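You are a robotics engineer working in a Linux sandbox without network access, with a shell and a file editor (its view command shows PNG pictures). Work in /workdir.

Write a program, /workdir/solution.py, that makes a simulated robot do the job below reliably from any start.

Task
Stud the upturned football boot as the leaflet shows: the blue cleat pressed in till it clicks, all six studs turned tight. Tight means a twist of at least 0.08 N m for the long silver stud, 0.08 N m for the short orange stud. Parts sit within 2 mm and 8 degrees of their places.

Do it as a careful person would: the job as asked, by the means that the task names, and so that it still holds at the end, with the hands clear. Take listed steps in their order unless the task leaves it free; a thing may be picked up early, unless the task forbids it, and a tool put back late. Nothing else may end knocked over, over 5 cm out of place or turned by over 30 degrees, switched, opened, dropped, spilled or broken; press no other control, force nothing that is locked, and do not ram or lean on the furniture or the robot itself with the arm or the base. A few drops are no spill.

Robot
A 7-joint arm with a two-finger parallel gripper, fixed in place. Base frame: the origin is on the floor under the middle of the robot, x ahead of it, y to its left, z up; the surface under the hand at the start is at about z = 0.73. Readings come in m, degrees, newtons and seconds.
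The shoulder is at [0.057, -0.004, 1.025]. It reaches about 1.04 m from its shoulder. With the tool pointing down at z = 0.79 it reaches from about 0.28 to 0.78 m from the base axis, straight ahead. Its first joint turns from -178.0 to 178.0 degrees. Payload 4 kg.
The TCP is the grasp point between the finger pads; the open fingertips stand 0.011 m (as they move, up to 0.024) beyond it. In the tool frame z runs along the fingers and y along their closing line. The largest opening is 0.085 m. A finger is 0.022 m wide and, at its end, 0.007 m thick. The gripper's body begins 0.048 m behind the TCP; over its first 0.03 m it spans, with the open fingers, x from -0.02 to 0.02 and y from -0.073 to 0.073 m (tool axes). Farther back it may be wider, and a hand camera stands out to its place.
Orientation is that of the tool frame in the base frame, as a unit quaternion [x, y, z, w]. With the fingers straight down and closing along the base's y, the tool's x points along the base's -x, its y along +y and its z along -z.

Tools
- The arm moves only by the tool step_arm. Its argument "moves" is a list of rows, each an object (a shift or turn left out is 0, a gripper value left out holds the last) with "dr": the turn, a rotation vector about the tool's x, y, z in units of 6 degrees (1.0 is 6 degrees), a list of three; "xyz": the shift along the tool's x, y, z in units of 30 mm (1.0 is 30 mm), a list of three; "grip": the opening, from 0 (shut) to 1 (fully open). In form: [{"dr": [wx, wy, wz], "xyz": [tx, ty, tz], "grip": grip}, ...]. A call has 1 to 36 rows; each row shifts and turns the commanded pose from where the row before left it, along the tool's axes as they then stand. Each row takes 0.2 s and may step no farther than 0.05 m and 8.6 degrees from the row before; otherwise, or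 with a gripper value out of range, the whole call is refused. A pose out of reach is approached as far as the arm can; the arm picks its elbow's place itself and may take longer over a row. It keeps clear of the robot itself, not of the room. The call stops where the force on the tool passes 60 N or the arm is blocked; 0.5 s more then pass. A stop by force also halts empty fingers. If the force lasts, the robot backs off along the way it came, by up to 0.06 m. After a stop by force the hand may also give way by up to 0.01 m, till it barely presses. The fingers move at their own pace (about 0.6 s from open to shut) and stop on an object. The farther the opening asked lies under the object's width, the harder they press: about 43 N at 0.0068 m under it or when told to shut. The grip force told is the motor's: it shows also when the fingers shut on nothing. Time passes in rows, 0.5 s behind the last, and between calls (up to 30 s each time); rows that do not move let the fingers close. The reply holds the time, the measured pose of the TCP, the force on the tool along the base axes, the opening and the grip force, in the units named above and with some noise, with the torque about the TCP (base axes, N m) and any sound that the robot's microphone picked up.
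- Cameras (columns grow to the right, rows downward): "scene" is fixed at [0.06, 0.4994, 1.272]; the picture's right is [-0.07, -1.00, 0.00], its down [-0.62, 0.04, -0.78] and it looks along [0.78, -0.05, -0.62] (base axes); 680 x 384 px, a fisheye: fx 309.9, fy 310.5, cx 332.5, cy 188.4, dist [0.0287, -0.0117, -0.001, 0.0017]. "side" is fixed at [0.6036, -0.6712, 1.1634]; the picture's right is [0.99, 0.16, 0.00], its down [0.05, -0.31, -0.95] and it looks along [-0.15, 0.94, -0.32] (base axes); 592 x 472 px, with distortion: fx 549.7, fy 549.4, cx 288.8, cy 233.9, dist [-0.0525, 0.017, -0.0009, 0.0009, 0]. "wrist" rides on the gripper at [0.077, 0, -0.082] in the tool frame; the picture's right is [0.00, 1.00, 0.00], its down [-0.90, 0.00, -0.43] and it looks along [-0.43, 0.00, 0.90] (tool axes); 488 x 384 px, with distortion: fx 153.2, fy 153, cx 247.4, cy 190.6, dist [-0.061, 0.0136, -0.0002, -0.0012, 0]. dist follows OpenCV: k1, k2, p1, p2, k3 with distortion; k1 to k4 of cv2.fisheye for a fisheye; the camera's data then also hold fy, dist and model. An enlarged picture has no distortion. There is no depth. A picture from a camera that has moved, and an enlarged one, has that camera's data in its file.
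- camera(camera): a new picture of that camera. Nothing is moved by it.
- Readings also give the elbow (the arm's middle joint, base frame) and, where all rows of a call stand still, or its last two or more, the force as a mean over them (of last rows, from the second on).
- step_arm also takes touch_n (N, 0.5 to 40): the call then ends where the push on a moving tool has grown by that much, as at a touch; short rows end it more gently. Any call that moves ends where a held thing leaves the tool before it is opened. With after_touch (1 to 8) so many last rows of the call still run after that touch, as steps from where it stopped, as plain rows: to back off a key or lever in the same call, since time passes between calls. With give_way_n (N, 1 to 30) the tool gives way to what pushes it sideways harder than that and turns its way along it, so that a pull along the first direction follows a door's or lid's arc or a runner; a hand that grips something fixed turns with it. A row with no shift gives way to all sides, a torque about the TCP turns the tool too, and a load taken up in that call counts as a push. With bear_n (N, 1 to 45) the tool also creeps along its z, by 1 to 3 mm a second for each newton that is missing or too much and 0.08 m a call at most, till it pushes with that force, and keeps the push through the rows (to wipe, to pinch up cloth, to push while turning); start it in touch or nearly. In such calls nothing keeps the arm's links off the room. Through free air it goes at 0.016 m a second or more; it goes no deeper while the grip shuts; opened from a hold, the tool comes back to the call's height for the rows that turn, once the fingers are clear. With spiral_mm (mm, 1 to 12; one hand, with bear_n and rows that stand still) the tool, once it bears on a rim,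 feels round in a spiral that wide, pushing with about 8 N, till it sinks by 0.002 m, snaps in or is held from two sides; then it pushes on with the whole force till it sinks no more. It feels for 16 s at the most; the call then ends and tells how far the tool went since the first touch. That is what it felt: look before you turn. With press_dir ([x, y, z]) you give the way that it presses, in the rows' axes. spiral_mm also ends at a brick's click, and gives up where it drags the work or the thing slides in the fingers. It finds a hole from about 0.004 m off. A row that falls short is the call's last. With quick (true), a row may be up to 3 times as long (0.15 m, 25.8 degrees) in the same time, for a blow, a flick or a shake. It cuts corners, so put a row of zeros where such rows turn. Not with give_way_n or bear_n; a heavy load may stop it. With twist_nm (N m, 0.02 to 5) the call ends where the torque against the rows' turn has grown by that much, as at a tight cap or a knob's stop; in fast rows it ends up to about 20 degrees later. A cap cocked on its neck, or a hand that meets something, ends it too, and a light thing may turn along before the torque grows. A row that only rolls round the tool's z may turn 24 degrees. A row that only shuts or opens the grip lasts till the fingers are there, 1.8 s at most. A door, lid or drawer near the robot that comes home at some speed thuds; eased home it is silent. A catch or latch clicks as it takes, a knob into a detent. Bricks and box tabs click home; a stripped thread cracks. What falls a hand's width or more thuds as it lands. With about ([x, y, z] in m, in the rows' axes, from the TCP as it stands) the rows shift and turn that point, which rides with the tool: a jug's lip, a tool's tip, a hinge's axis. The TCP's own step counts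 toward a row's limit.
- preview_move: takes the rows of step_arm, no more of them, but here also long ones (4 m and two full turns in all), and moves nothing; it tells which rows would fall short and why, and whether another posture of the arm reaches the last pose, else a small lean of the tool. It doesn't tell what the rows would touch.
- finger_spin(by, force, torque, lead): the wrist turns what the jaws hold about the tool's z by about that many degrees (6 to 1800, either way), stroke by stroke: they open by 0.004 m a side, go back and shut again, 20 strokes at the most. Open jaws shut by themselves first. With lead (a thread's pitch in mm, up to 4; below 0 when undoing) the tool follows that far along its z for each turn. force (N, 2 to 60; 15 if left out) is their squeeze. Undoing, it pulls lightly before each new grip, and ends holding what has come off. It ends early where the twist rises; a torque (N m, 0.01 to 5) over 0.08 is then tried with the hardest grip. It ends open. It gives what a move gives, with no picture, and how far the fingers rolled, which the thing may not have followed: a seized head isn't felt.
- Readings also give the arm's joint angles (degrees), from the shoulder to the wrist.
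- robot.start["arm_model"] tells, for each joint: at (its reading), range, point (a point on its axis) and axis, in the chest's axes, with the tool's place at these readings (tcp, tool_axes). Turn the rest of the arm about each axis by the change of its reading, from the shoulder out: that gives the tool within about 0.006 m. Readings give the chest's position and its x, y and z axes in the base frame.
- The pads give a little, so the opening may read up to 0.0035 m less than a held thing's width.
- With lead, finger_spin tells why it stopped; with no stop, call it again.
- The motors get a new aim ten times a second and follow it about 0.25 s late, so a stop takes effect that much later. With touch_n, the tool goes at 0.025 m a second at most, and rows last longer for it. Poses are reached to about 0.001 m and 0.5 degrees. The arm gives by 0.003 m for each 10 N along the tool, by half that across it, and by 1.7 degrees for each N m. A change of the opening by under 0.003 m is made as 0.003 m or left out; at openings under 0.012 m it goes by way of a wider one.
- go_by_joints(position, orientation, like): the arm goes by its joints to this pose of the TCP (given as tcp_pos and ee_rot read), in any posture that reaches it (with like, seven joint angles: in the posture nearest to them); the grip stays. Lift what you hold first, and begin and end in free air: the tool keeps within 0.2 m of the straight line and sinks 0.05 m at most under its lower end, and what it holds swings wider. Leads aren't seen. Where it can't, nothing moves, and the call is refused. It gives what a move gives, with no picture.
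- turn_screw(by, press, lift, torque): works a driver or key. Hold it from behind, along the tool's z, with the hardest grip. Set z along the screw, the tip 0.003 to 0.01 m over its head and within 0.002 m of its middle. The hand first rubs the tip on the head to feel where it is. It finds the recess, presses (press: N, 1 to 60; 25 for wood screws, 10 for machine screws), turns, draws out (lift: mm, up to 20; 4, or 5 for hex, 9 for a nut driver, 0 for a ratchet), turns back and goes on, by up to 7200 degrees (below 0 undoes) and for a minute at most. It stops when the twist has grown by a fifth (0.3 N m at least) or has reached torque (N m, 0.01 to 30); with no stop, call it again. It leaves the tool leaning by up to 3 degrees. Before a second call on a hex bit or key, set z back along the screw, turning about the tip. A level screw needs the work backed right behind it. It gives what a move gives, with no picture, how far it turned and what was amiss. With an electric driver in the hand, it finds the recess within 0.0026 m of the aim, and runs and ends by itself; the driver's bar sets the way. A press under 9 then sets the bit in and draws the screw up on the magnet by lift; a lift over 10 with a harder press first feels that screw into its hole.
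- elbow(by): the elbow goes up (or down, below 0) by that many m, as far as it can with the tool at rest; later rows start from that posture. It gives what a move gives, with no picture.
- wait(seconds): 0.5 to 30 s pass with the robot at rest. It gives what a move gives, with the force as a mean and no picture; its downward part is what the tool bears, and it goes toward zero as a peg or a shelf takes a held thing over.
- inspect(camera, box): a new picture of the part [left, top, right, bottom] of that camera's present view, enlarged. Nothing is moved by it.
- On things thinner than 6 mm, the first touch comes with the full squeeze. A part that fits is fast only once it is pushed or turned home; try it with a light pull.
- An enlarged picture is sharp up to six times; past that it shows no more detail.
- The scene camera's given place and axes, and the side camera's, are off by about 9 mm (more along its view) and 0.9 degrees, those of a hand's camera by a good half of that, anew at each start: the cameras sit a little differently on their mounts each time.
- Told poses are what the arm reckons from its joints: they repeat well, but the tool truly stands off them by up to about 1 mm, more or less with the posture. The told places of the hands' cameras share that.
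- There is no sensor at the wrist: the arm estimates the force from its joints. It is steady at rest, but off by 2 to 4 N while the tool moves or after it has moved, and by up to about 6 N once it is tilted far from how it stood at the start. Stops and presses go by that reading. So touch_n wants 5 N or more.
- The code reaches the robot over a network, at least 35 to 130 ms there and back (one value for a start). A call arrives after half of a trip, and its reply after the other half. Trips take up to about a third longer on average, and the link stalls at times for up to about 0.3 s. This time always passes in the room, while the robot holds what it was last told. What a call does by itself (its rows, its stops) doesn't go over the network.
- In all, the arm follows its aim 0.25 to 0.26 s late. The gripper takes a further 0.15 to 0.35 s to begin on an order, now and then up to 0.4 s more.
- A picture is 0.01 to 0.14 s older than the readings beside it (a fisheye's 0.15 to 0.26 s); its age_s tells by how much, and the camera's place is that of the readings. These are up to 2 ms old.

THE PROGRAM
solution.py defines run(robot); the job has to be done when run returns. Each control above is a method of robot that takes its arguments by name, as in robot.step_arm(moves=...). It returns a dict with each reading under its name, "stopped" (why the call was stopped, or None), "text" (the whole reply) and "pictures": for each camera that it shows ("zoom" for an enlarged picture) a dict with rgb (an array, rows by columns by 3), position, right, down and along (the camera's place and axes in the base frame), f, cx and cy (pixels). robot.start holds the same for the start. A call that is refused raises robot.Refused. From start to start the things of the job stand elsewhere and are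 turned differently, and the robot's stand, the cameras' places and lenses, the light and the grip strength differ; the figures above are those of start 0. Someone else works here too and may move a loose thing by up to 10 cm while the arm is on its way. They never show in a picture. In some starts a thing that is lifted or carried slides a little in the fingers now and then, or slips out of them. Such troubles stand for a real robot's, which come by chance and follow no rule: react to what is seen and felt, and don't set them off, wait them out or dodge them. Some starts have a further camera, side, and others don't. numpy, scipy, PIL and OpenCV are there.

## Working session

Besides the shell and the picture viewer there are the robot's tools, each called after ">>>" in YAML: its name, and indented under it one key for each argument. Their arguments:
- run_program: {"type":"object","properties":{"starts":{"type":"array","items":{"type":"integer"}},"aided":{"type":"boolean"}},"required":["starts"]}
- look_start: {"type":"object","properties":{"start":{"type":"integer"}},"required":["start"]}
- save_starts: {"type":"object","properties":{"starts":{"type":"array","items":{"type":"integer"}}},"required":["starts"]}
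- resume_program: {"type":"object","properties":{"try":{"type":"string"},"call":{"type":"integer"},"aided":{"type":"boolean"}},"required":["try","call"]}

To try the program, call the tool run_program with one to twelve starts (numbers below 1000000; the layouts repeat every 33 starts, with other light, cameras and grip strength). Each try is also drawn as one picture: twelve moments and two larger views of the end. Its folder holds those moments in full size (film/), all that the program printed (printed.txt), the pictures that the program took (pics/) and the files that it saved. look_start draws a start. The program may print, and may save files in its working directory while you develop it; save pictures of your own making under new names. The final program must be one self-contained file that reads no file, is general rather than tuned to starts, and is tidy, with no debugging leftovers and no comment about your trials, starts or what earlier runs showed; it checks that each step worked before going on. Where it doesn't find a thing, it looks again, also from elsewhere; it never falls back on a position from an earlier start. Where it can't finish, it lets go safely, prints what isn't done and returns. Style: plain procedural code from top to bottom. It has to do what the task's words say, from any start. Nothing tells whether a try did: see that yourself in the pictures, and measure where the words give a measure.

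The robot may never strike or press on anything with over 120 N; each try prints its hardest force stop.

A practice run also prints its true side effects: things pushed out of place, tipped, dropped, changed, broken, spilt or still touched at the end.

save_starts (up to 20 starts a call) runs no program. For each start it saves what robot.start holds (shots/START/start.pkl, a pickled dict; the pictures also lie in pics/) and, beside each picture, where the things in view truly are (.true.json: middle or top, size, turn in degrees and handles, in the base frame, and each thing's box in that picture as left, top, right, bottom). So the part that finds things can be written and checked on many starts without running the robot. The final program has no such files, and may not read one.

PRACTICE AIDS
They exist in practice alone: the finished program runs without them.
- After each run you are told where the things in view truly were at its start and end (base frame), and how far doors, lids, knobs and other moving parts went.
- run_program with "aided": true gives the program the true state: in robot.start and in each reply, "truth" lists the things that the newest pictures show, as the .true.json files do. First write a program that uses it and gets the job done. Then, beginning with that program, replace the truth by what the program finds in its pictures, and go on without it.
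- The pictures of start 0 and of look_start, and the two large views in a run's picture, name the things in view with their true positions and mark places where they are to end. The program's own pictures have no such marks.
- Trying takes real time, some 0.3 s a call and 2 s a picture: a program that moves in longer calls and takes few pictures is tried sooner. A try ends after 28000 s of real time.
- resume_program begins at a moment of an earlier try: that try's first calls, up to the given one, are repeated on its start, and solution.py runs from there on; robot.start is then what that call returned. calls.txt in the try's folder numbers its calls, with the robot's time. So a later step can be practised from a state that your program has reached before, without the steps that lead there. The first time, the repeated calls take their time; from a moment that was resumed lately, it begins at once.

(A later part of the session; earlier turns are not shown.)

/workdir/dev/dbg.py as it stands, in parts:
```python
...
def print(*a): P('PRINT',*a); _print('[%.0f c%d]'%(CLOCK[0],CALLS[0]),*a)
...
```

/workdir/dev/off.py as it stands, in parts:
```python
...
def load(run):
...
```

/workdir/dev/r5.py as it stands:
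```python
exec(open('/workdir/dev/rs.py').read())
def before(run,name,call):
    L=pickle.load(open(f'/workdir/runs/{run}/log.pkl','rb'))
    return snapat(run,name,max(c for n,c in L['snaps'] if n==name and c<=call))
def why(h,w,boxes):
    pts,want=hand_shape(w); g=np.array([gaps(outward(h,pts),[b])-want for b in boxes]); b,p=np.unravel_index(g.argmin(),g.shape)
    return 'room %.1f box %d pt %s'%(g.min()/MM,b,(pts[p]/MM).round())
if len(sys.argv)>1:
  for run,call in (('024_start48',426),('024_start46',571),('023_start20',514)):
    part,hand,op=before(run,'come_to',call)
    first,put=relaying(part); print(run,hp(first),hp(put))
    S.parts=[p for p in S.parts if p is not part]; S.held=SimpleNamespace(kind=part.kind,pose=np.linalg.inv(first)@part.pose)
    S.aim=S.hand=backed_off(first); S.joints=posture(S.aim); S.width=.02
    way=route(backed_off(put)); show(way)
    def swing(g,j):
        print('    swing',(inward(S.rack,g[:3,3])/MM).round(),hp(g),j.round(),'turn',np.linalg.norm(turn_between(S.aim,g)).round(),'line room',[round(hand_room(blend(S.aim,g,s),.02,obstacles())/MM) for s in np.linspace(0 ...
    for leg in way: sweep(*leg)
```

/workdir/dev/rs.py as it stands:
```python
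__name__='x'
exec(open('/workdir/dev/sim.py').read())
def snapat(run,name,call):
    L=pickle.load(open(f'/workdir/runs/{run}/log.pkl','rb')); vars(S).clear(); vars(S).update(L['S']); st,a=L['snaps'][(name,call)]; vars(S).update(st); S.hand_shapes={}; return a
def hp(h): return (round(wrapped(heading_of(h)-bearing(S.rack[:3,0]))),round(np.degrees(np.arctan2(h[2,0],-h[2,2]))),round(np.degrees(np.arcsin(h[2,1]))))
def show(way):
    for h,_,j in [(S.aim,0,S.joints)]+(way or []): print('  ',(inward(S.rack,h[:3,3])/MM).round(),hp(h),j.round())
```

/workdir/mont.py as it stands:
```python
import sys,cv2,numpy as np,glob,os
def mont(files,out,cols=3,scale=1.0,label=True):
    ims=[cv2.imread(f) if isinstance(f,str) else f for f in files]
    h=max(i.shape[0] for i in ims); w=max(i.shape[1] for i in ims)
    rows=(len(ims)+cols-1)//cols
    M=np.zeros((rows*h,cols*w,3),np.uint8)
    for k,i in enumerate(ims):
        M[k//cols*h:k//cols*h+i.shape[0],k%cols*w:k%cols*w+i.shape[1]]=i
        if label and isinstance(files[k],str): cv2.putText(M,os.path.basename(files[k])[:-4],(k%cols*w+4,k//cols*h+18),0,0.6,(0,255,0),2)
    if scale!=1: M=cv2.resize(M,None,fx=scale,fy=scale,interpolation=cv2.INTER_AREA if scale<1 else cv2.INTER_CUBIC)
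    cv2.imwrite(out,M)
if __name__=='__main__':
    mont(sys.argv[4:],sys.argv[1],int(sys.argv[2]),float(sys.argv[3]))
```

```bash
cd /workdir && cat src/g_do.py
```

```text
# ---------------------------------------------------------------- handling a part

def expect_held():
    expect(S.width > 0.007, f"the {S.held.kind} slipped out of the fingers")


def come_down(hand):
    """Brings the open fingers down on either side of a part."""
    settle(backed_off(hand, 0.02), 0.0007)
    slide(hand, 0.003, touch_n=15)
    expect(S.hand[2, 3] < hand[2, 3] + 0.0025, "the fingers met something on their way down")


def come_to(part, hand, opening):
    """Brings the fingers down at a part, after a last close look. Tells False if it lies otherwise than was thought."""
    grip(opening)
    expect(travel(backed_off(hand)), f"there is no way to the {part.kind}")
    rest()
    view = look(middle(part))
    seen = identify(view, middle(part), part.kind)
    if seen is None and sight_gap(middle(part), S.hand) < 0 and part.score > SURE_FIT:
        come_down(hand)
        return True
    if seen is None:
        S.doubtful.append(middle(part))
        raise RuntimeError(f"the {part.kind} is not where it was seen")
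    frame, score = fit_pose(view, part.kind, [part.pose], [X, Y], 0.002, Z)
    if seen.score > score + 0.1:
        part.pose = seen.pose
        return False
    come_down(frame @ np.linalg.inv(part.pose) @ hand)
    part.pose = frame
    return True


def pick(part):
    """Takes the part that is between the fingers, and lifts it."""
    grip(0)
    if S.width < 0.007:
        S.doubtful.append(middle(part))
        raise RuntimeError(f"the fingers missed the {part.kind}")
    S.parts = [other for other in S.parts if other is not part]
    S.held = SimpleNamespace(kind=part.kind, pose=np.linalg.inv(S.hand) @ part.pose)
    slide(backed_off(S.aim), 0.006)
    expect_held()


def rake(part, first, last):
    grip(RAKE_OPENING)
    expect(travel(backed_off(first)), f"there is no way to the {part.kind}")
    come_down(first)
    slide(last, 0.004, touch_n=15)
    slide(backed_off(S.aim), 0.006)


def shift_leaflet():
    """Slides the leaflet a little off the boot, once at most; tells whether that has made room."""
    if S.leaflet is None or S.leaflet_shifted:
        return False
    before, away = S.leaflet, -S.leaflet[:3, 0]
    hands = [pose(S.rack[:3, :3] @ pointing(heading, pitch), outward(before, [0.026, 0.012, height]))
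             for height, heading, pitch in product((0.05, 0.08, 0.03), (90, 75, 105), (30, 40, 50))]
    hand = next((hand for hand in hands if can_reach(hand, RAKE_OPENING, obstacles())), None)
    grip(RAKE_OPENING)
    if hand is None or not travel(backed_off(hand)):
        return False
    S.leaflet_shifted = True
    come_down(hand)
    slide(shifted(hand, 0.04 * away), 0.003, touch_n=15)
    slide(hand)
    slide(backed_off(hand))
    watch(outward(S.rack, [0, 0.07, 0]), 0.36)
    find_leaflet()
    return S.leaflet is not before


def fit_held(view, guess, has_rolled, tilts):
    """The best pose of the held part near a guess, and its fit.

    A picture shows only the part of a shift that is across the line of sight. A part that has rolled is taken
    to have gone across its own axis; any other, if it has clearly shifted that way, to have slid downward.
    """
    waist, closing = outward(guess, WAIST), view.hand[:3, 1]
    across, down = unit(np.cross(closing, waist - eye(view)[:3, 3])), unit(closing[2] * closing - Z)
    guesses = [turned_about(guess, waist, closing, tilt) for tilt in tilts]
    axis = closing if len(tilts) > 1 else None
    for way in [np.cross(closing, guess[:3, 2])] if has_rolled else [across, down]:
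        frame, score = fit_pose(view, S.held.kind, guesses, [way, closing / 8], 0.008, axis)
        if (outward(frame, WAIST) - waist) @ across * (across @ down) < 0.0004:
            break
    return frame, score


def measure_held():
    """Measures how the part sits between the fingers, where it may have shifted or swivelled."""
    kind, before = S.held.kind, S.held.pose
    rest()
    expect_held()
    sides = [before[:3, :3] @ turn(Z, roll) @ Y for roll in range(0, 360, 90 if kind == CLEAT else 30)]
    corners = shape(kind).corners @ before[:3, :3].T
    side = min(sides, key=lambda side: angle(side, Y) + 50 * abs(np.ptp(corners @ side) - S.width) / MM)
    waist = outward(before, WAIST)
    guess = S.hand @ shifted(turned_about(before, waist, unit(np.cross(side, Y)), angle(side, Y)), -waist * Y)
    view = look(outward(guess, WAIST))
    frame, score = fit_held(view, guess, angle(side, Y) > 15, [0])
    other, better = fit_held(view, guess, angle(side, Y) > 15, range(-36, 37, 6))
    swivel = angle(frame[:3, 2], other[:3, 2])
    expect(max(score, better) > GOOD_FIT, f"the {kind} sits askew in the fingers")
    least_swivel, least_gain = (8, 0.25) if kind == CLEAT else (3.5, 0)
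    if swivel > least_swivel and better > score + least_gain + 0.003 * swivel:
        frame = other
    S.held.pose = np.linalg.inv(S.hand) @ frame
    S.held.pose[1, 3] = 0


def holding_at(place, height=0.0):
    """The hand's pose that has the held part by a height over a place."""
    return shifted(place, height * Z) @ np.linalg.inv(S.held.pose)


def held_height(place):
    """How high the end of the held part's thread or tang is over a place."""
    return (S.hand @ S.held.pose)[2, 3] + shape(S.held.kind).corners[:, 2].min() - place[2, 3]


def let_go():
    grip(S.width + 0.009)
    S.held = None
    slide(backed_off(S.hand), 0.005)


def find_again(part):
    """Looks how a part lies that the hand has just left."""
    rest()
    seen = identify(look(middle(part)), middle(part), part.kind)
    expect(seen is not None, f"the {part.kind} did not stay where it was put")
    S.parts.insert(0, seen)
    return seen


def lay_down(put):
    """Lays the held part down with the hand at a pose; gives the part as it then lies."""
    expect(travel(backed_off(put)), "there is no way to the free place")
    slide(backed_off(put, 0.007), 0.005, touch_n=15)
    slide(backed_off(put, -0.001), 0.001, touch_n=12)
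    expect_held()
    part = SimpleNamespace(kind=S.held.kind, pose=S.hand @ S.held.pose)
    let_go()
    return find_again(part)


def touch_down(place):
    """Lowers the held part gently on a place; tells how high its end stays."""
    settle(holding_at(place, 0.003 - shape(S.held.kind).corners[:, 2].min()))
    slide(shifted(S.aim, -0.007 * Z), 0.001)
    expect_held()
    return held_height(place)


def feel_in(place):
    """Sets the held part's thread or tang well into a plain hole."""
    for _ in range(3):
        expect(hand_room(holding_at(place, 0.004), S.width, obstacles()) > -0.001,
               f"the {S.held.kind} has slid too far in the fingers")
        if touch_down(place) < -0.002:
            slide(holding_at(place, -0.0005), 0.001)
        if held_height(place) > -0.003:
            note(S.robot.step_arm(moves=[{}] * 3, bear_n=8, spiral_mm=4, press_dir=(-S.hand[2, :3]).tolist()))
            S.aim = S.hand
        if held_height(place) < -0.002:
            return
        slide(shifted(S.aim, 0.02 * Z), 0.004)
        measure_held()
    raise RuntimeError(f"the {S.held.kind} did not go into its hole")


def stand_in_rack():
    """Stands the held part up in the rack. Tells False for a cleat that has to go straight to the sole."""
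    measure_held()
    for _ in range(3):
        place = rack_place(S.held.kind, S.held.pose, S.width + 0.005, obstacles())
        if place is None:
            expect(S.held.kind == CLEAT, f"the {S.held.kind} cannot be stood up as it sits in the fingers")
            return False
        expect(travel(holding_at(place, 0.026)), "there is no way to the rack")
        measure_held()
        if np.linalg.norm(turn_between(S.hand, holding_at(place))) < 15:
            break
    feel_in(place)
    part = SimpleNamespace(kind=S.held.kind, pose=place)
    let_go()
    find_again(part)
    return True


def best_move(parts, work):
    """What to do next to get one of some parts: a deed, its part, and the hand's first and last pose; or None.

    A part that the hand has failed at is laid elsewhere first, and after further failures pushed there.
    Where that is barred or brings no gain, the other parts near it are cleared away.
    """
    def taking(part):
        hand = top_grasp(part, work) if is_upright(part) else side_grasp(part, obstacles(part))
        return None if hand is None else (hand, None)

    plans, options = [("take", taking), ("relay", relaying), ("rake", raking)], []
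    for part, rank in product(parts, range(len(plans))):
        failures = doubts(middle(part))
        order = (rank - failures) % len(plans) + part.moves * (rank > 0) - 0.5 * is_upright(part)
        options.append(((failures, order), (*plans[rank], part)))
    last_turn = max(failures for (failures, _), _ in options)
    for other, rank in product(S.parts, (1, 2)):
        is_near = any(np.linalg.norm(middle(other) - middle(part)) < 0.08 + 0.01 * part.moves for part in parts)
        if is_near and other.kind != parts[0].kind and not other.moves:
            options.append(((last_turn, 4.2 + rank / 4), (*plans[rank], other)))
    for deed, plan, part in cheapest(options):
        poses = plan(part)
        if poses is not None:
            return (deed, part, *poses)
    return None


def next_move(parts, work):
    """The best move, or None; if need be, one in which the fingers brush other loose parts."""
    for S.brushing in (0, 0.002, 0.004):
        move = best_move(parts, work)
        if move is not None or len(S.parts) == 1:
            break
    S.brushing = 0
    return move


def fetch(kind, work):
    """Gets a part of a kind into the fingers so that it can be set into the sole."""
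    survey(kind)
    for _ in range(10):
        parts = [part for part in S.parts if part.kind == kind]
        expect(parts, f"no loose {kind} was found")
        move = next_move(parts, work) or shift_leaflet() and next_move(parts, work)
        if not move:
            S.doubtful += [middle(part) for part in parts]
            raise RuntimeError(f"the hand cannot get at a {kind}")
        deed, part, first, last = move
        if deed == "rake":
            rake(part, first, last)
            survey(kind)
        elif come_to(part, first, opening_for(part, first)):
            pick(part)
            if deed == "relay":
                lay_down(last).moves = part.moves + 1
            elif is_upright(part) or not stand_in_rack():
                return
    raise RuntimeError(f"no {kind} could be stood up")


# ---------------------------------------------------------------- fitting

def withdrawn(hand, rise):
    return hand @ pose(place=rise / hand[2, 2] * Z)


def come_over_slot():
    """Carries the held cleat over its slot, and measures both again from there; tells the cleat's place."""
    place = slot_place(CLEAT, S.held.pose, S.width + 0.005, obstacles())
    expect(place is not None, "the cleat cannot be set in as it sits in the fingers")
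    expect(travel(holding_at(place, 0.026)), "there is no way to the boot")
    measure_held()
    view = look(place[:3, 3], 3)
    seen = [(hole_near(view, socket, SOCKET_RADIUS), socket) for socket in outward(S.boot, SOCKETS[2:])]
    misses = [hole - socket for hole, socket in seen if hole is not None]
    return shifted(place, np.median(misses, axis=0)) if misses else place


def come_over_socket(work):
    """Carries the held stud over its socket, and measures both again from there; tells the stud's place."""
    def upright(seat):
        return pose(S.boot[:3, :3] @ turn(Z, work.heading - heading_of(np.linalg.inv(S.held.pose))), seat)

    expect(travel(withdrawn(holding_at(upright(work.seat)), 0.028)), "there is no way to the boot")
    measure_held()
    expect(hand_room(holding_at(upright(work.seat), 0.004), S.width, obstacles()) > 0,
           f"the {S.held.kind} has slid too far in the fingers")
    socket = hole_near(look(work.seat), work.seat, SOCKET_RADIUS)
    expect(socket is not None, "the socket is not seen to be free")
    return upright(socket)


def find_mouth(place):
    """Sets the held stud's thread into a socket's mouth, where it stands lower than on the sole beside it."""
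    beside = 0.009 * unit((S.boot[:3, 3] - place[:3, 3]) @ S.boot[:3, 1] * S.boot[:3, 1])
    around = [[radius * turn(Z, first + third) @ X for third in (0, 120, 240)]
              for radius, firsts in ((0.0012, (0, 60)), (0.0024, (30, 90, 0, 60))) for first in firsts]
    for offsets in [[0 * X], [0 * X]] + around:
        lower = touch_down(shifted(place, beside))
        S.held.pose = S.held.pose @ pose(place=-lower * Z)
        for offset in offsets if lower > -0.002 else []:
            slide(shifted(S.aim, 0.008 * Z))
            if touch_down(shifted(place, offset)) < -0.00045:
                return
        slide(shifted(S.aim, 0.008 * Z))
    raise RuntimeError(f"the {S.held.kind} did not find its socket")


def roll(axis, hold, first, last):
    """Turns the hand, whose pose is given from a point, about the upright through that point.

    A stud that leaves the tool is no trouble here: a tight one does so as the fingers slip round it.
    """
    angles = np.linspace(first, last, int(np.ceil(abs(last - first) / (20 if hold[2, 2] < -0.999 else 7))) + 1)[1:]
    reply = follow([pose(turn(Z, degrees), axis) @ hold for degrees in angles], quick=True)
    stopped = reply["stopped"]
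    expect(not stopped or "left the tool" in stopped, f"the hand was stopped while turning: {stopped}")


def set_in(work):
    """Sets the held part into its place on the sole, starts a stud's thread, and lets go."""
    S.clicked = False
    if S.held.kind == CLEAT:
        place = come_over_slot()
        feel_in(place)
        work.seat = place[:3, 3]
    else:
        place = come_over_socket(work)
        find_mouth(place)
        work.seat = np.r_[(S.hand @ S.held.pose)[:2, 3], place[2, 3]]
        roll(work.seat - 0.003 * Z, shifted(S.hand, -work.seat), 0, -work.stroke)
    work.turned = work.stroke
    let_go()


def standing_part(kind, work):
    """The part that is seen standing in its place on the sole, or None."""
    over = pose(S.boot[:3, :3], work.seat) @ top_hold(work.heading - work.stroke / 2, work.lean)
    expect(travel(withdrawn(over, 0.035)), "there is no way to the boot")
    rest()
    spot = work.seat + 0.008 * Z
    view = look(spot)
    frame, score = fit_standing(view, kind, [pose(S.boot[:3, :3], work.seat + high * Z) for high in (0, 0.0025, 0.005)])
    if score < SURE_FIT:
        fallen = identify(view, spot, kind)
        if fallen is not None and fallen.score > score:
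            return None
    is_there = score > GOOD_FIT or kind == kind_at(view, spot) == CLEAT
    return SimpleNamespace(kind=kind, pose=pose(frame[:3, :3], work.seat)) if is_there else None


def press_cleat(work):
    """Presses the cleat, which stands in its slot, with the shut fingers till it clicks."""
    cleat = standing_part(CLEAT, work)
    expect(cleat is not None, "the cleat did not stay in its slot")
    grip(0)
    home = pose(S.boot[:3, :3] @ pointing(work.heading, work.lean), work.seat + 0.012 * Z)
    home = home @ pose(place=0.011 * (work.lean > 0) * X)
    settle(shifted(home, 0.011 * Z))
    slide(home, 0.002)
    for _ in range(18):
        reply = slide(shifted(S.aim, -0.0025 * Z), 0.001)
        if S.clicked or reply["stopped"] or reply["wrist_force"][2] > 50:
            break
    proud = S.hand[2, 3] - home[2, 3]
    slide(shifted(home, 0.025 * Z), 0.005)
    expect(proud < (0.0045 if S.clicked else 0.0005), "the cleat did not click in")
    return cleat


def centred(axis):
    """A point of a gripped stud's axis, corrected by where the stud holds the hand."""
    closing = unit(S.hand[:3, 1] * (X + Y))
    return axis + closing * (closing @ (S.hand[:3, 3] - axis))


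def run_down(stud, work):
    """Turns a stud, stroke by stroke, till its corners pry the fingers open; tells how far it went."""
    def hold():
        return shifted(top_hold(heading, work.lean), max(0, 0.003 - THREAD_PITCH * work.turned / 360) * Z)

    heading, before = bearing(S.boot[:3, 0]) + work.heading, work.turned
    first = -((heading - bearing(stud.pose[:3, 0]) + 10) % 60) + 10
    grip(0.025)
    come_down(pose(turn(Z, first), work.seat) @ hold())
    while work.turned < THREAD_TURN[1]:
        if np.linalg.norm((S.hand - S.aim)[:2, 3]) > 0.0007:
            settle(S.aim)
        expect(grip(LIGHT_GRIP)["width"] > 0.015, f"the fingers lost the {stud.kind}")
        work.seat = centred(work.seat)
        angles = np.linspace(first, -work.stroke, int(np.ceil((first + work.stroke) / 20)) + 1)
        for start, end in zip(angles, angles[1:]):
            roll(work.seat - (0.002 if work.turned < 480 else 0.0004) * Z, hold(), start, end)
            work.turned += start - end
            if S.width > 0.0167:
                let_go()
                return work.turned - before
        work.seat, first = centred(work.seat), 0
        grip(0.025)
        roll(work.seat, hold(), -work.stroke, 0)
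    grip(0)
    S.held = SimpleNamespace(kind=stud.kind, pose=np.linalg.inv(S.hand) @ shifted(stud.pose, 0.005 * Z))
    raise RuntimeError(f"the thread of the {stud.kind} did not take")


def screw_stud(kind, work):
    """Turns a stud that stands in its socket till it is tight, and then tries it with a fresh grip."""
    for _ in range(4):
        stud = standing_part(kind, work)
        expect(stud is not None, f"the {kind} did not stay in its socket")
        if run_down(stud, work) <= 40:
            expect(work.turned > THREAD_TURN[0], f"the {kind} jams above its seat")
            return stud
    raise RuntimeError(f"the {kind} does not stay tight")


# ---------------------------------------------------------------- the job

def recover():
    """Gets the hand clear after a setback, and lays down what it still holds."""
    rest()
    if S.held is None or S.width < 0.007:
        S.held = None
        grip(min(S.width + 0.008, 0.026))
    boxes = obstacles()
    ways = [backed_off(S.hand, 0.03), shifted(S.hand, 0.03 * Z), shifted(S.hand, -0.03 * S.hand[:3, 2])]
    slide(max(ways, key=lambda way: hand_room(way, S.width, boxes)), 0.006)
    if S.held is not None:
        part = SimpleNamespace(kind=S.held.kind, pose=S.hand @ S.held.pose)
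        for spot, heading in product(free_spots(part, boxes), (-70, -100, -45, 0, 45)):
            put = pose(S.rack[:3, :3] @ pointing(heading), spot - 0.005 * Z)
            if can_reach(put, 0.035, boxes) and travel(backed_off(put)):
                slide(put, 0.0015, touch_n=12)
                let_go()
                break
    S.held = None
    grip(0.026)


def fit_part(kind, target):
    """Fits one part to its place on the boot, over again after setbacks; tells whether that was done."""
    seat = outward(S.boot, target)
    work = plan_work(kind, seat) or shift_leaflet() and plan_work(kind, seat)
    expect(work, f"there is no room for the hand over the place of the {kind}")
    for S.setbacks in range(ATTEMPTS):
        try:
            if S.setbacks:
                recover()
            if work.turned is None or standing_part(kind, work) is None:
                work.turned, work.seat = None, seat
                fetch(kind, work)
                set_in(work)
            S.fitted.append(press_cleat(work) if kind == CLEAT else screw_stud(kind, work))
            return True
        except (RuntimeError, S.robot.Refused) as trouble:
            print(f"Setback: {trouble}.")
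    return False


def run(robot):
    set_up(robot)
    try:
        measure_bench()
        if not all(fit_part(kind, target) for kind, target in JOBS):
            recover()
        watch(outward(S.rack, [0, 0.07, 0.05]), 0.36)
    except (RuntimeError, robot.Refused) as trouble:
        print(f"Stopped: {trouble}.")
    left = [kind for kind, _ in JOBS[len(S.fitted):]]
    print(f"Not done, still to be fitted: {', '.join(left)}." if left else "The cleat is in and the studs are tight.")
```

```bash
cd /workdir && cat dev/dbg.py dev/q3.py dev/c7.py dev/sim.py; ls runs | tail -40; ls shots | wc -l
```

```text
import pickle, time, traceback
np.set_printoptions(precision=2,suppress=True,linewidth=220)
LOG=[]; T0=time.time(); CLOCK=[0]; CALLS=[0]; TRUTH=[[]]; OUT=open('trace.txt','w'); TURNS=[]
def P(*a): _print('[%4.0f|%4.0f|c%d|v%d]'%(time.time()-T0,CLOCK[0],CALLS[0],len(LOG)-1),*a,file=OUT,flush=True)
_print=print
def print(*a): P('PRINT',*a); _print('[%.0f c%d]'%(CLOCK[0],CALLS[0]),*a)
def wrap(name,after,before=None):
    f=globals()[name]
    def g(*a,**k):
        if before: before(*a,**k)
        r=f(*a,**k); after(r,*a,**k); return r
    globals()[name]=g
class Counted:
    def __init__(s,r): s.r=r; s.start=r.start; s.Refused=r.Refused
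    def __getattr__(s,n):
        def g(**k):
            CALLS[0]+=1
            try: r=getattr(s.r,n)(**k)
            except s.Refused as e: P('REFUSED',n,e); raise
            if n in('inspect','camera') and 'truth' in r: TRUTH[0]=r['truth']
            return r
        return g
def _enl(v,*a):
    v.id=len(LOG); LOG.append(dict(vars(v),rgb=cv2.imencode('.jpg',v.rgb.astype(np.uint8),[1,96])[1].tobytes(),t=CLOCK[0],truth=TRUTH[0],call=CALLS[0]))
wrap('enlarge',_enl)
def extra(r):
    return ' | '.join(l for l in r['text'].split('\n') if not l.startswith(('time_s','tcp_pos','ee_rot','wrist_','width','finger_f','joint','elbow','chest','mean force','stops so far')))
def _note(r,*a):
    CLOCK[0]=r['time_s']; S.last=(r['wrist_force'],r['wrist_torque'])
    if extra(r) and CALLS[0]: P('   >',extra(r)[:260],'F',r['wrist_force'])
wrap('note',_note)
def desc(p): return p and '%s(%.1f,%.1f,%.1f)t%db%d/%.2f'%(p.kind.split()[1][0],*inward(S.rack,middle(p))/MM,angle(p.pose[:3,2],Z),wrapped(bearing(p.pose[:3,2])-bearing(S.rack[:3,0])),getattr(p,'score',0))
def hp(h): return h is not None and (round(wrapped(heading_of(h)-bearing(S.rack[:3,0]))),round(np.degrees(np.arctan2(h[2,0],-h[2,2]))),round(np.degrees(np.arcsin(h[2,1]))))
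def true_near(p):
    T=[t for t in TRUTH[0] if 'stud' in t['name'] or 'cleat' in t['name']]
    t=min(T,key=lambda t:np.linalg.norm(t['centre']-p),default=None)
    return t if t and np.linalg.norm(t['centre']-p)<.03 else None
def DEBUG_HELD(view,before,square,frame,score,slid,better):
    k=S.held.kind; m=shape(k).middle; I=np.linalg.inv(view.hand); t=true_near(outward(frame,m))
    d=lambda F:'%s a%.0f'%(outward(F,m)/MM,np.degrees(np.arctan2(F[0,2],-F[2,2])))
    LOG[-1].update(tag='held',kind=k,before=before,square=square)
    P('held w%.1f'%(S.width/MM),'prior',d(square),'fit',d(I@frame),'%.2f'%score,'free',d(I@slid),'%.2f'%better,'TRUE',t and (inward(view.hand,t['centre'])/MM,t['tilt'],round(angle(frame[:3,2],Z))))
def DEBUG_TURN(turned,axis,flats):
    TURNS.append((len(S.fitted),turned,axis,flats,S.width,S.squeeze,S.hand,S.last,CLOCK[0],S.joints))
HF=[]
def _fh(r,view,guess,rolled,tilts):
    HF.append(r)
    if len(tilts)>1: DEBUG_HELD(view,S.held.pose,np.linalg.inv(S.hand)@guess,*HF[-2],*r)
wrap('fit_held',_fh)
wrap('roll',lambda r,axis,hold,a,b:DEBUG_TURN((a,b),axis,.016))
wrap('standing_part',lambda r,k,w:P('standing',r and round(bearing(r.pose[:3,0])%60),true_near(w.seat)))
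wrap('press_cleat',lambda r,w:P('pressed',S.clicked))
wrap('come_over_socket',lambda r,w:P('sole miss',(r[:3,3]-w.seat)/MM))
def _ident(r,view,spot,kind,*a):
    t=true_near(spot); LOG[view.id].update(tag='part',kind=kind,spot=spot,found=r)
    P('identify',kind.split()[1],(inward(S.rack,spot)/MM).round(),desc(r),'TRUE',t and (t['name'].split()[1],r and (middle(r)-t['centre'])/MM,t['tilt']))
wrap('identify',_ident)
wrap('measure_bench',lambda r:P('bench',S.mount_error[:3,3]/MM,turn_between(pose(),S.mount_error),round(S.focal_error,4),'rack',S.rack[:3,3]/MM,round(bearing(S.rack[:3,0]),2),'boot',inward(S.rack,S.boot[:3,3])/MM,round(bearing(S.boot[:3,0]),2)))
wrap('fit_mount',lambda r,*a:P('fit',r))
wrap('find_leaflet',lambda r:P('leaflet',S.leaflet is not None and inward(S.rack,S.leaflet[:3,3])/MM))
wrap('travel',lambda r,g:r or P('NO WAY',hp(g)))
wrap('survey',lambda r,k:P('survey',*map(desc,S.parts)))
wrap('plan_work',lambda r,*a:P('work',r))
wrap('next_move',lambda r,*a:P('NO MOVE') if r is None else P('move',r[0],desc(r[1]),hp(r[2]),hp(r[3]),r[3] is not None and inward(S.rack,r[3][:3,3])/MM))
wrap('pick',lambda r,*a:P('pick',r,'w%.1f'%(S.width/MM)))
wrap('settle',lambda r,g,*a:np.linalg.norm((S.hand-g)[:2,3])>.0006 and P('settle miss',(S.hand-g)[:3,3]/MM))
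wrap('touch_down',lambda r,p:P('touch %.2f'%(r/MM),'off',((S.hand@S.held.pose)-p)[:2,3]/MM,hp(S.hand)))
wrap('feel_in',lambda r,p:P('in %.2f'%(held_height(p)/MM),'off',((S.hand@S.held.pose)-p)[:2,3]/MM))
wrap('run_down',lambda r,s,w:P('ran',round(r),'total',round(w.turned)))
def dump():
    pickle.dump(dict(views=LOG,turns=TURNS,S={k:v for k,v in vars(S).items() if k not in('robot','hand_shapes')}),open('log.pkl','wb'))
_run=run
def run(robot):
    try: _run(Counted(robot))
    except Exception: P(traceback.format_exc()); _print('CRASH',traceback.format_exc()[-300:])
    finally: P('END'); _print('end t=%.0f real=%.0f calls=%d views=%d fitted=%d'%(CLOCK[0],time.time()-T0,CALLS[0],len(LOG),len(S.fitted))); dump()
import copy
SNAPS={}
def snap(name):
    def before(*a,**k): SNAPS[(name,CALLS[0])]=copy.deepcopy(({k:v for k,v in vars(S).items() if k not in('robot','hand_shapes','lens')},a)); P('@',name)
    wrap(name,lambda *a,**k:None,before)
for _n in ('survey','come_to','rake','shift_leaflet','stand_in_rack','fit_part','set_in','press_cleat','screw_stud'):
    if _n in globals(): snap(_n)
def dump():
    pickle.dump(dict(views=LOG,turns=TURNS,snaps=SNAPS,S={k:v for k,v in vars(S).items() if k not in('robot','hand_shapes')}),open('log.pkl','wb'))
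def restore(robot,run,name=None,call=None):
    L=pickle.load(open(f'/workdir/runs/{run}/log.pkl','rb')); vars(S).update(L['S']); a=None
    if name: st,a=L['snaps'][(name,call)]; vars(S).update(st); CALLS[0]=call
    S.robot,S.hand_shapes=robot,{}; note(robot.start)
    if not name: S.aim=S.hand
    return a
def short(full=lambda work:False):
    global screw_stud
    whole=screw_stud
    def screw_stud(kind,work):
        if full(work): return whole(kind,work)
        stud=standing_part(kind,work); expect(stud is not None,'did not stay in socket'); return stud
import sys; sys.argv=sys.argv[:1]
exec(open('/workdir/dev/r5.py').read())
import inspect
def report(kind,target):
    boxes, options = S.boxes[len(supports()):], []
    for lean in (0, 10, 15, 20, 25, 30, 35,40):
        merits = {}; info={}
        for heading in range(0, 360, 10):
            hand = pose(S.boot[:3, :3], target) @ top_hold(heading, lean)
            stretch = np.linalg.norm(outward(backed_off(hand, 0.025), -S.arm.hand_length * Z) - S.arm.shoulder)
            roll = wrapped(heading_of(hand) - bearing(target - S.arm.shoulder))
            room = hand_room(hand, 0.025, boxes)
            merits[heading] = min(room / 0.007 - 0.15, (0.72 - stretch) / 0.025, (158 - abs(roll)) / 15, 1); info[heading]=(room/MM,stretch/MM,roll)
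        print(lean,' '.join('%d:%d/%d/%d'%(h,*info[h]) for h in merits if merits[h]>-1))
        for h in merits:
            m=min(merits[(h-r)%360] for r in range(0,61,10))
            if m>0:
                work=SimpleNamespace(heading=h,lean=lean,stroke=60); first,last=(posture(pose(S.boot[:3, :3], target) @ top_hold(h-r,lean)) for r in (0,60))
                print('   ',h,round(m,2),first,last,first is not None and (after_stroke(first,work),round(arm_room(first)/MM),round(arm_room(after_stroke(first,work))/MM)))
L=pickle.load(open('/workdir/runs/052_start146/log.pkl','rb')); before('052_start146','fit_part',123)
report(SILVER,outward(S.boot,SOCKETS[0]))
vars(S).update(L['S']); report(SILVER,outward(S.boot,SOCKETS[0]))
__name__='x'
exec(open('/workdir/dev/f1.py').read())
import scipy.optimize as so
from multiprocessing import Pool
cv2.setNumThreads(1)
NF=[]
def least_squares(f,x,**k):
    R=so.least_squares(f,x,**k); NF.append(R.nfev); return R
def job(run):
    V=load(run); n=[int(l.split('|v')[1].split(']')[0]) for l in open(f'runs/{run}/trace.txt') if '] fit [' in l]
    st=[]
    for v in [v for v in V[n[0]-3:n[-1]+1] if v.f>2.3*153]:
        if not st or np.abs(st[-1][0].hand-v.hand).max()>.01: st.append([])
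        st[-1].append(v)
    old=S.mount_error; S.mount_error,S.focal_error=pose(),1.; spots=[]; size=np.array(V[0].rgb.shape[1::-1])
    for v in V[:n[0]-3]:
        if np.abs(v.hand-V[n[0]-4].hand).max()<.01: spots+=dark_spots(v,on_level(v,size/2,BENCH_Z+SOLE_HEIGHT),.3,SOCKET_RADIUS,.0008)[:40]
    S.boot=match_holes(spots,SOCKETS); S.rack = S.boot @ pose(place=[0, -0.158, RACK_HEIGHT - SOLE_HEIGHT]); NF.clear(); t0=time.time()
    c=[fit_mount(st[:k+1],.016) for k in range(len(st))]+[fit_mount(st,.006)]
    return '%s %s %s nfev %s yaw %.2f z %.2f dmount %s %.0fs'%(run,c[0],c[-1],NF,wrapped(bearing(S.rack[:3,0]),45),S.rack[2,3]/MM,(S.mount_error-old)[:3,3]/MM,time.time()-t0)
job.__module__='__main__'
for r in Pool(2).imap(job,[f.split('/')[-2] for f in sorted(glob.glob('/workdir/runs/05[12]*/log.pkl'))]): print(r,flush=True)
exec(open('/workdir/dev/off.py').read())
import time,collections
RK=pickle.load(open('/workdir/dev/racks.pkl','rb'))
KIND=lambda n: CLEAT if 'cleat' in n else SILVER if 'silver' in n else ORANGE
def swing(goal,first,j): S.aim=S.hand=goal; S.joints=j; return {'stopped':None}
def go(goal):
    j=solve_joints(goal,S.joints); expect(j is not None,'IK slide'); S.aim=S.hand=goal; S.joints=j
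def rest(): pass
def grip(w): S.width=w
def slide(g,*a,**k): go(g)
def come_down(g): go(g)
def find_leaflet(): S.leaflet=pose(turn(Z,-3)@S.leaflet[:3,:3],outward(S.leaflet,[-.027,0,0])); S.boxes=furniture()
def setup(s,rnd=None):
    st=pickle.load(open(f'/workdir/shots/{s}/start.pkl','rb')); set_up(SimpleNamespace(start=st,Refused=KeyError))
    S.rack=RK[s]; S.boot=S.rack@pose(place=[0,.158,.117]); T=things(s)
    L=[t for t in T if 'leaf' in t['name']]
    F=pose(turn(Z,L[0]['yaw']),np.r_[L[0]['centre'][:2],.73]) if L else S.rack@pose(place=[-.38,.13,-.016])
    S.leaflet=F@pose(turn(X,-29),[.21,-.0965,.002]) if L else RK[100+s]; S.boxes=furniture()
    for t in T:
        if 'stud' in t['name'] or 'cleat' in t['name']:
            k=KIND(t['name']); c=np.array(t['centre']); tilt=t['tilt']; yaw=t['yaw']-(90 if k==CLEAT else 0)
            if rnd is not None:
                while True:
                    c=outward(S.rack,[rnd.uniform(-.21,.21),rnd.uniform(-.05,.1),0]); yaw=rnd.uniform(0,360)
                    tilt,roll,_=RESTS[k][rnd.choice(4,p=[.85,.07,.05,.03])]
                    F=resting(k,turn(Z,yaw)@turn(Y,tilt)@turn(Z,roll),c,.73)
                    if gaps(outward(F,shape(k).corners),S.boxes[1:]).min()>0 and all(np.linalg.norm(middle(p)-c)>.03 for p in S.parts) and np.hypot(*c[:2])<.8: break
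            elif tilt==0: F=pose(turn(Z,yaw),min(rack_holes(k),key=lambda h:np.linalg.norm(h-c)))
            else: F=resting(k,turn(Z,yaw)@turn(Y,90 if abs(tilt-90)<5 else tilt)@turn(Z,RESTS[k][0][1]),c,.73)
            S.parts.append(SimpleNamespace(kind=k,pose=F,moves=0))
    g=viewpoint(outward(S.rack,[0,.07,0]),bearing(S.rack[:3,0])+90,25,.38,5); swing(g,None,posture(g)); S.width=.03
def desc(p): return '%s(%d,%d)t%db%d'%(p.kind.split()[1][0],*inward(S.rack,middle(p))[:2]/MM,angle(p.pose[:3,2],Z),wrapped(bearing(p.pose[:3,2])-bearing(S.rack[:3,0])))
def hp(h): return (round(wrapped(heading_of(h)-bearing(S.rack[:3,0]))),round(np.degrees(np.arcsin(h[2,0]))),round(np.degrees(np.arcsin(h[2,1]))))
def sim(s,rnd=None):
    setup(s,rnd); log=''; t0=time.time()
    try:
      for kind,target in JOBS:
        for st in [(0, 0.03, 0), (-0.14, 0.03, 0), (0.16, 0.03, 0)][:3 if kind==CLEAT else 1]:
            if not watch(outward(S.rack,st),.27): log+='[nowatch %s]'%st[0]
        work=plan_work(kind,outward(S.boot,target)) or shift_leaflet() and plan_work(kind,outward(S.boot,target)); expect(work,'no work')
        for n in range(5):
            parts=[p for p in S.parts if p.kind==kind]; part=parts[0]
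            move=next_move(parts,work) or shift_leaflet() and next_move(parts,work); expect(move,'no move'); deed,part,hand,put=move; S.width=opening_for(part,hand); d=desc(part)
            if deed=='rake':
                S.width=RAKE_OPENING; expect(travel(backed_off(hand)),'way to rake'); go(hand); go(put); go(backed_off(put)); part.pose=shifted(part.pose,(put-hand)[:3,3]/1.1); log+='R'+d+str(hp(hand))+desc(part); continue
            expect(travel(backed_off(hand)),'way to part'); go(hand)
            S.parts=[p for p in S.parts if p is not part]; S.held=SimpleNamespace(kind=part.kind,pose=np.linalg.inv(hand)@part.pose); S.width-=.007
            go(backed_off(hand))
            if put is not None:
                expect(travel(backed_off(put)),'way to put'); F=put@S.held.pose; log+='L' if part.kind==kind else 'N'
                tilt=angle(F[:3,2],Z)
                if 70<tilt<110: F=resting(part.kind,turn(Z,bearing(F[:3,2]))@turn(Y,90)@turn(Z,RESTS[part.kind][0][1]),outward(F,shape(part.kind).middle),.73)
            elif is_upright(part): break
            else:
                F=rack_place(kind,S.held.pose,S.width+.005,obstacles())
                if F is None and kind==CLEAT: log+='D'; break
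                expect(F is not None,'rack place')
                expect(travel(holding_at(F,.026)),'way to rack'); go(holding_at(F,.002)); go(backed_off(S.hand)); log+='S'
            S.parts.insert(0,SimpleNamespace(kind=part.kind,pose=F,moves=0)); S.held=None
        else: raise RuntimeError('loop')
        sock=outward(S.boot,target)
        place=pose(S.boot[:3,:3]@turn(Z,work.heading-heading_of(np.linalg.inv(S.held.pose))),sock); log+='/%d%s'%(work.lean,'\''*(work.stroke==60))
        if kind==CLEAT: place=slot_place(kind,S.held.pose,S.width+.005,obstacles()); expect(place is not None,'slot')
        expect(travel(holding_at(place,.026) if kind==CLEAT else withdrawn(holding_at(place),.028)),'way to boot'); go(holding_at(place)); go(backed_off(S.hand)); S.held=None; S.width=.025
        expect(travel(withdrawn(pose(S.boot[:3,:3],sock)@top_hold(work.heading-work.stroke/2,work.lean),.035)),'way over')
        S.fitted.append(SimpleNamespace(kind=kind,pose=place)); log+=' '
    except RuntimeError as e: log+=' FAIL %s %s'%(e,desc(part)+' want '+' '.join(map(desc,parts)))
    return '%d %s %.0fs'%(s,log+' SHIFTED'*S.leaflet_shifted,time.time()-t0)
def job(a): return sim(a%33,np.random.default_rng(a) if a>=33 else None)
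if __name__=='__main__':
    from multiprocessing import Pool
    cv2.setNumThreads(1)
    for r in Pool(2).imap_unordered(job,eval(sys.argv[1])): print(r,flush=True)
048_start115
048_start137
048_start148
049_start116
049_start117
049_start118
049_start119
049_start120
049_start121
049_start122
049_start123
049_start124
049_start125
049_start126
049_start127
050_start121
051_start128
051_start129
051_start130
051_start131
051_start132
051_start133
051_start134
051_start135
051_start136
051_start138
051_start139
051_start140
052_start131
052_start134
052_start141
052_start142
052_start143
052_start144
052_start145
052_start146
052_start147
052_start149
052_start150
052_start151
33
```

```bash
cd /workdir && export OMP_NUM_THREADS=1 && cat dev/off.py dev/r5.py dev/f1.py | head -60; python3 dev/q3.py 2>&1 | cut -c1-260; grep -n "leaflet\|work\|PRINT" runs/052_start146/trace.txt | head -30
```

```text
import sys,pickle,json,glob,os
sys.path.insert(0,'/workdir')
for f in sorted(glob.glob('/workdir/src/*.py')): exec(compile(open(f).read(),f,'exec'))
from mont import mont
np.set_printoptions(precision=2,suppress=True,linewidth=200)
def load(run):
    L=pickle.load(open(f'/workdir/runs/{run}/log.pkl','rb'))
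    vars(S).clear(); vars(S).update(L['S']); S.hand_shapes={}
    V=[]
    for v in L['views']:
        v=dict(v)
        if isinstance(v['rgb'],bytes): v['rgb']=cv2.imdecode(np.frombuffer(v['rgb'],np.uint8),1)
        v['rgb']=v['rgb'].astype(np.float32); V.append(SimpleNamespace(**v))
    return V
def bgr(v): return np.ascontiguousarray(np.clip(getattr(v,'rgb',v),0,255).astype(np.uint8)[...,::-1])
def things(s):
    T={}
    for f in glob.glob(f'/workdir/shots/{s}/pics/*.true.json'):
        for t in json.load(open(f))['things']: T[(t['name'],tuple(t['centre']))]=t
    return list(T.values())
def wide(pic,scale=1.0):
    K=np.array([[pic['f'],0,pic['cx']],[0,pic.get('fy',pic['f']),pic['cy']],[0,0,1]])
    K2=K.copy(); K2[1,1]=K2[0,0]; K2[:2]*=scale
    h,w=pic['rgb'].shape[:2]; size=(int(w*scale),int(h*scale)); d=np.array(pic.get('dist',np.zeros(5)),float)
    m=(cv2.fisheye if len(d)==4 else cv2).initUndistortRectifyMap(K,d,np.eye(3),K2,size,cv2.CV_32FC1)
    return SimpleNamespace(rgb=cv2.remap(pic['rgb'],*m,1).astype(np.float32),told=told_frame(pic),f=K2[0,0],centre=K2[:2,2])
def poly(im,v,pts,col=(0,255,0),closed=True,s=1):
    cv2.polylines(im,[np.round(((project(v,pts)+.5)*s-.5)*16).astype(np.int32)],closed,col,1,cv2.LINE_AA,4)
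exec(open('/workdir/dev/rs.py').read())
def before(run,name,call):
    L=pickle.load(open(f'/workdir/runs/{run}/log.pkl','rb'))
    return snapat(run,name,max(c for n,c in L['snaps'] if n==name and c<=call))
def why(h,w,boxes):
    pts,want=hand_shape(w); g=np.array([gaps(outward(h,pts),[b])-want for b in boxes]); b,p=np.unravel_index(g.argmin(),g.shape)
    return 'room %.1f box %d pt %s'%(g.min()/MM,b,(pts[p]/MM).round())
if len(sys.argv)>1:
  for run,call in (('024_start48',426),('024_start46',571),('023_start20',514)):
    part,hand,op=before(run,'come_to',call)
    first,put=relaying(part); print(run,hp(first),hp(put))
    S.parts=[p for p in S.parts if p is not part]; S.held=SimpleNamespace(kind=part.kind,pose=np.linalg.inv(first)@part.pose)
    S.aim=S.hand=backed_off(first); S.joints=posture(S.aim); S.width=.02
    way=route(backed_off(put)); show(way)
    def swing(g,j):
        print('    swing',(inward(S.rack,g[:3,3])/MM).round(),hp(g),j.round(),'turn',np.linalg.norm(turn_between(S.aim,g)).round(),'line room',[round(hand_room(blend(S.aim,g,s),.02,obstacles())/MM) for s in np.linspace(0,1,9)]); S.aim=g
    for leg in way: sweep(*leg)
exec(open('/workdir/dev/off.py').read())
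import time
KIND=lambda n: CLEAT if 'cleat' in n else SILVER if 'silver' in n else ORANGE
def draw(v,kind,F,half=80,s=2):
    c=project(v,outward(F,shape(kind).middle)).round().astype(int)
    im=cv2.resize(cv2.getRectSubPix(bgr(v),(2*half+1,2*half+1),tuple(map(float,c))),None,fx=s,fy=s,interpolation=cv2.INTER_CUBIC)
    p,sp=visible_edges(v,kind,F)
    for q in (project(v,p)-c+half+.5)*s-.5: cv2.circle(im,tuple((q*16).astype(int)),14,(0,255,0),-1,cv2.LINE_AA,4)
    return im
if __name__=='__main__':
  ims=[]; rng=np.random.default_rng(0)
  for s in (0,2,16):
    V=load(f'012_start{s}')
    for v in V:
        if getattr(v,'tag','')!='part': continue
0 40:-5/728/-34 140:-5/728/65 150:-4/728/75 210:-3/734/135 220:-3/735/145 230:-3/736/155 240:-3/728/165 320:-5/720/-114
10 130:0/693/55 140:-3/706/65
15 110:-5/643/35 120:-3/665/45 130:0/683/55 140:-5/696/65
20 120:0/646/45 130:-1/668/55
25 100:-5/593/25 110:-3/609/35 120:3/634/45 130:0/655/55 140:-3/677/65 160:-5/724/85
30 110:0/594/35 120:4/616/45 130:0/642/55 140:-3/669/65 150:-4/697/75 160:0/725/85
35 100:-4/544/25 110:2/574/35 120:5/600/45 130:5/629/55 140:2/661/65 150:1/694/75 160:4/726/85
40 100:-2/530/25 110:3/555/35 120:7/585/45 130:10/618/55 140:9/655/65 150:11/692/75 160:13/728/85
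0 0:1/730/-74 10:0/732/-64 20:0/728/-54 30:1/722/-44 40:-5/728/-34 140:-5/720/65 150:-1/728/75 210:0/728/135 220:9/728/145 230:16/728/155 240:8/737/165 270:-4/709/-164 290:-4/721/-144 300:0/728/-134 310:6/728/-124 320:5/728/-114 330:0/726/-104 340:0/727/-94 35
10 30:-2/689/-44 40:6/690/-34 50:3/678/-24 60:-3/674/-14 120:-3/684/45 130:3/698/55 140:5/706/65 150:-1/716/75 330:-1/737/-104
15 30:-2/675/-44 40:2/666/-34 50:-1/652/-24 90:-3/638/15 100:-1/653/25 110:1/661/35 120:5/671/45 130:10/683/55 140:5/696/65 150:-5/710/75
20 40:-3/651/-34 90:-3/619/15 100:0/627/25 110:7/638/35 120:13/652/45 130:15/668/55 140:7/686/65 150:-1/705/75
25 40:-5/614/-34 70:-4/560/-4 90:-2/591/15 100:2/602/25 110:12/616/35 120:22/634/45 130:15/655/55 140:5/677/65 150:0/701/75 160:-1/724/85
30 90:-2/564/15 100:6/577/25 110:16/594/35 120:24/616/45 130:17/642/55 140:12/669/65 150:9/697/75 160:9/725/85
35 90:0/538/15 100:10/553/25 110:19/574/35 120:24/600/45 130:23/629/55 140:21/661/65 150:19/694/75 160:21/726/85
40 90:3/512/15 100:12/530/25 110:21/555/35 120:23/585/45 130:22/618/55 140:22/655/65 150:22/692/75 160:23/728/85
    150 0.33 [ 10.86  63.72  -4.09  41.94 -37.09  78.94 101.1 ] [ 18.11  41.33  -7.75  92.13 -45.17  13.17  64.  ] (array([ 22.23,  39.24,   0.06,  96.02, -61.49,  15.78,  78.08]), 70, 64)
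2:[  11|  14|c16|v11] leaflet [-149.   42.  -14.]
11:[  35|  45|c38|v22] work namespace(heading=90, lean=15, stroke=0, seat=array([0.76, 0.22, 0.86]), turned=None)
13:[  44|  56|c43|v23] leaflet [-146.4    40.91  -13.72]
47:[ 192| 176|c123|v42] work None
48:[ 192| 176|c123|v42] @ shift_leaflet
49:[ 207| 198|c134|v43] leaflet [-173.   42.  -14.]
50:[ 210| 198|c134|v43] work None
51:[ 210| 198|c134|v43] PRINT Stopped: there is no room for the hand over the place of the long silver stud.
52:[ 210| 198|c134|v43] PRINT Not done, still to be fitted: long silver stud, long silver stud, short orange stud, short orange stud, short orange stud, short orange stud.
```

```bash
cd /workdir && grep -h -o "lean=[0-9]*, stroke=[0-9]*" runs/*/trace.txt | sort | uniq -c; grep -l "lean=3[05], stroke=60" runs/*/trace.txt; grep -l "shift_leaflet" runs/*/trace.txt; ls runs/052_start146; grep -i leaf runs/052_start146/*.txt runs/052_start146/*.json 2>/dev/null| grep -v trace | cut -c1-400 | head
```

```text
     58 lean=0, stroke=0
    171 lean=0, stroke=120
    131 lean=0, stroke=60
     22 lean=10, stroke=0
     26 lean=10, stroke=60
      3 lean=15, stroke=0
      5 lean=15, stroke=60
     27 lean=20, stroke=60
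     29 lean=25, stroke=60
      9 lean=30, stroke=60
      4 lean=35, stroke=60
runs/015_start6/trace.txt
runs/019_start6/trace.txt
runs/024_start38/trace.txt
runs/025_start31/trace.txt
runs/048_start104/trace.txt
runs/048_start137/trace.txt
runs/049_start125/trace.txt
runs/051_start130/trace.txt
runs/051_start136/trace.txt
runs/051_start138/trace.txt
runs/023_start14/trace.txt
runs/023_start24/trace.txt
runs/025_start19/trace.txt
runs/044_start19/trace.txt
runs/048_start104/trace.txt
runs/049_start121/trace.txt
runs/049_start123/trace.txt
runs/049_start124/trace.txt
runs/051_start131/trace.txt
runs/052_start146/trace.txt
calls.txt
film
film.png
log.pkl
pics
printed.txt
solution.py
trace.txt
```

```bash
cd /workdir && cat > /tmp/lf.py <<'E'
import pickle,glob,numpy as np,subprocess
for f in subprocess.getoutput('grep -l shift_leaflet runs/*/trace.txt').split():
    try: L=pickle.load(open(f.replace('trace.txt','log.pkl'),'rb'))
    except Exception as e: print(f,e); continue
    T=[t for v in L['views'] for t in v['truth'] if 'leaf' in t['name']]
    if T: print(f,np.round((np.array(T[-1]['centre'])-T[0]['centre'])*1000),np.round(np.linalg.norm(np.array(T[-1]['centre'])-T[0]['centre'])*1000),T[0]['yaw'],T[-1]['yaw'])
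    else: print(f,'no truth')
E
python3 /tmp/lf.py
```

```text
runs/023_start14/trace.txt [Errno 2] No such file or directory: 'runs/023_start14/log.pkl'
runs/023_start24/trace.txt [0. 0. 0.] 0.0 -42.0 -42.0
runs/025_start19/trace.txt [Errno 2] No such file or directory: 'runs/025_start19/log.pkl'
runs/044_start19/trace.txt [ 3. 26.  0.] 26.0 -86.0 -88.0
runs/048_start104/trace.txt [-14.  20.   0.] 24.0 -46.0 -47.0
runs/049_start121/trace.txt [-17.  24.   0.] 29.0 -48.0 -49.0
runs/049_start123/trace.txt [-17.  20.   0.] 26.0 -42.0 -43.0
runs/049_start124/trace.txt [-15.  18.   0.] 23.0 -44.0 -45.0
runs/051_start131/trace.txt [31. -4.  0.] 31.0 180.0 178.0
runs/052_start146/trace.txt [0. 0. 0.] 0.0 -49.0 -49.0
```

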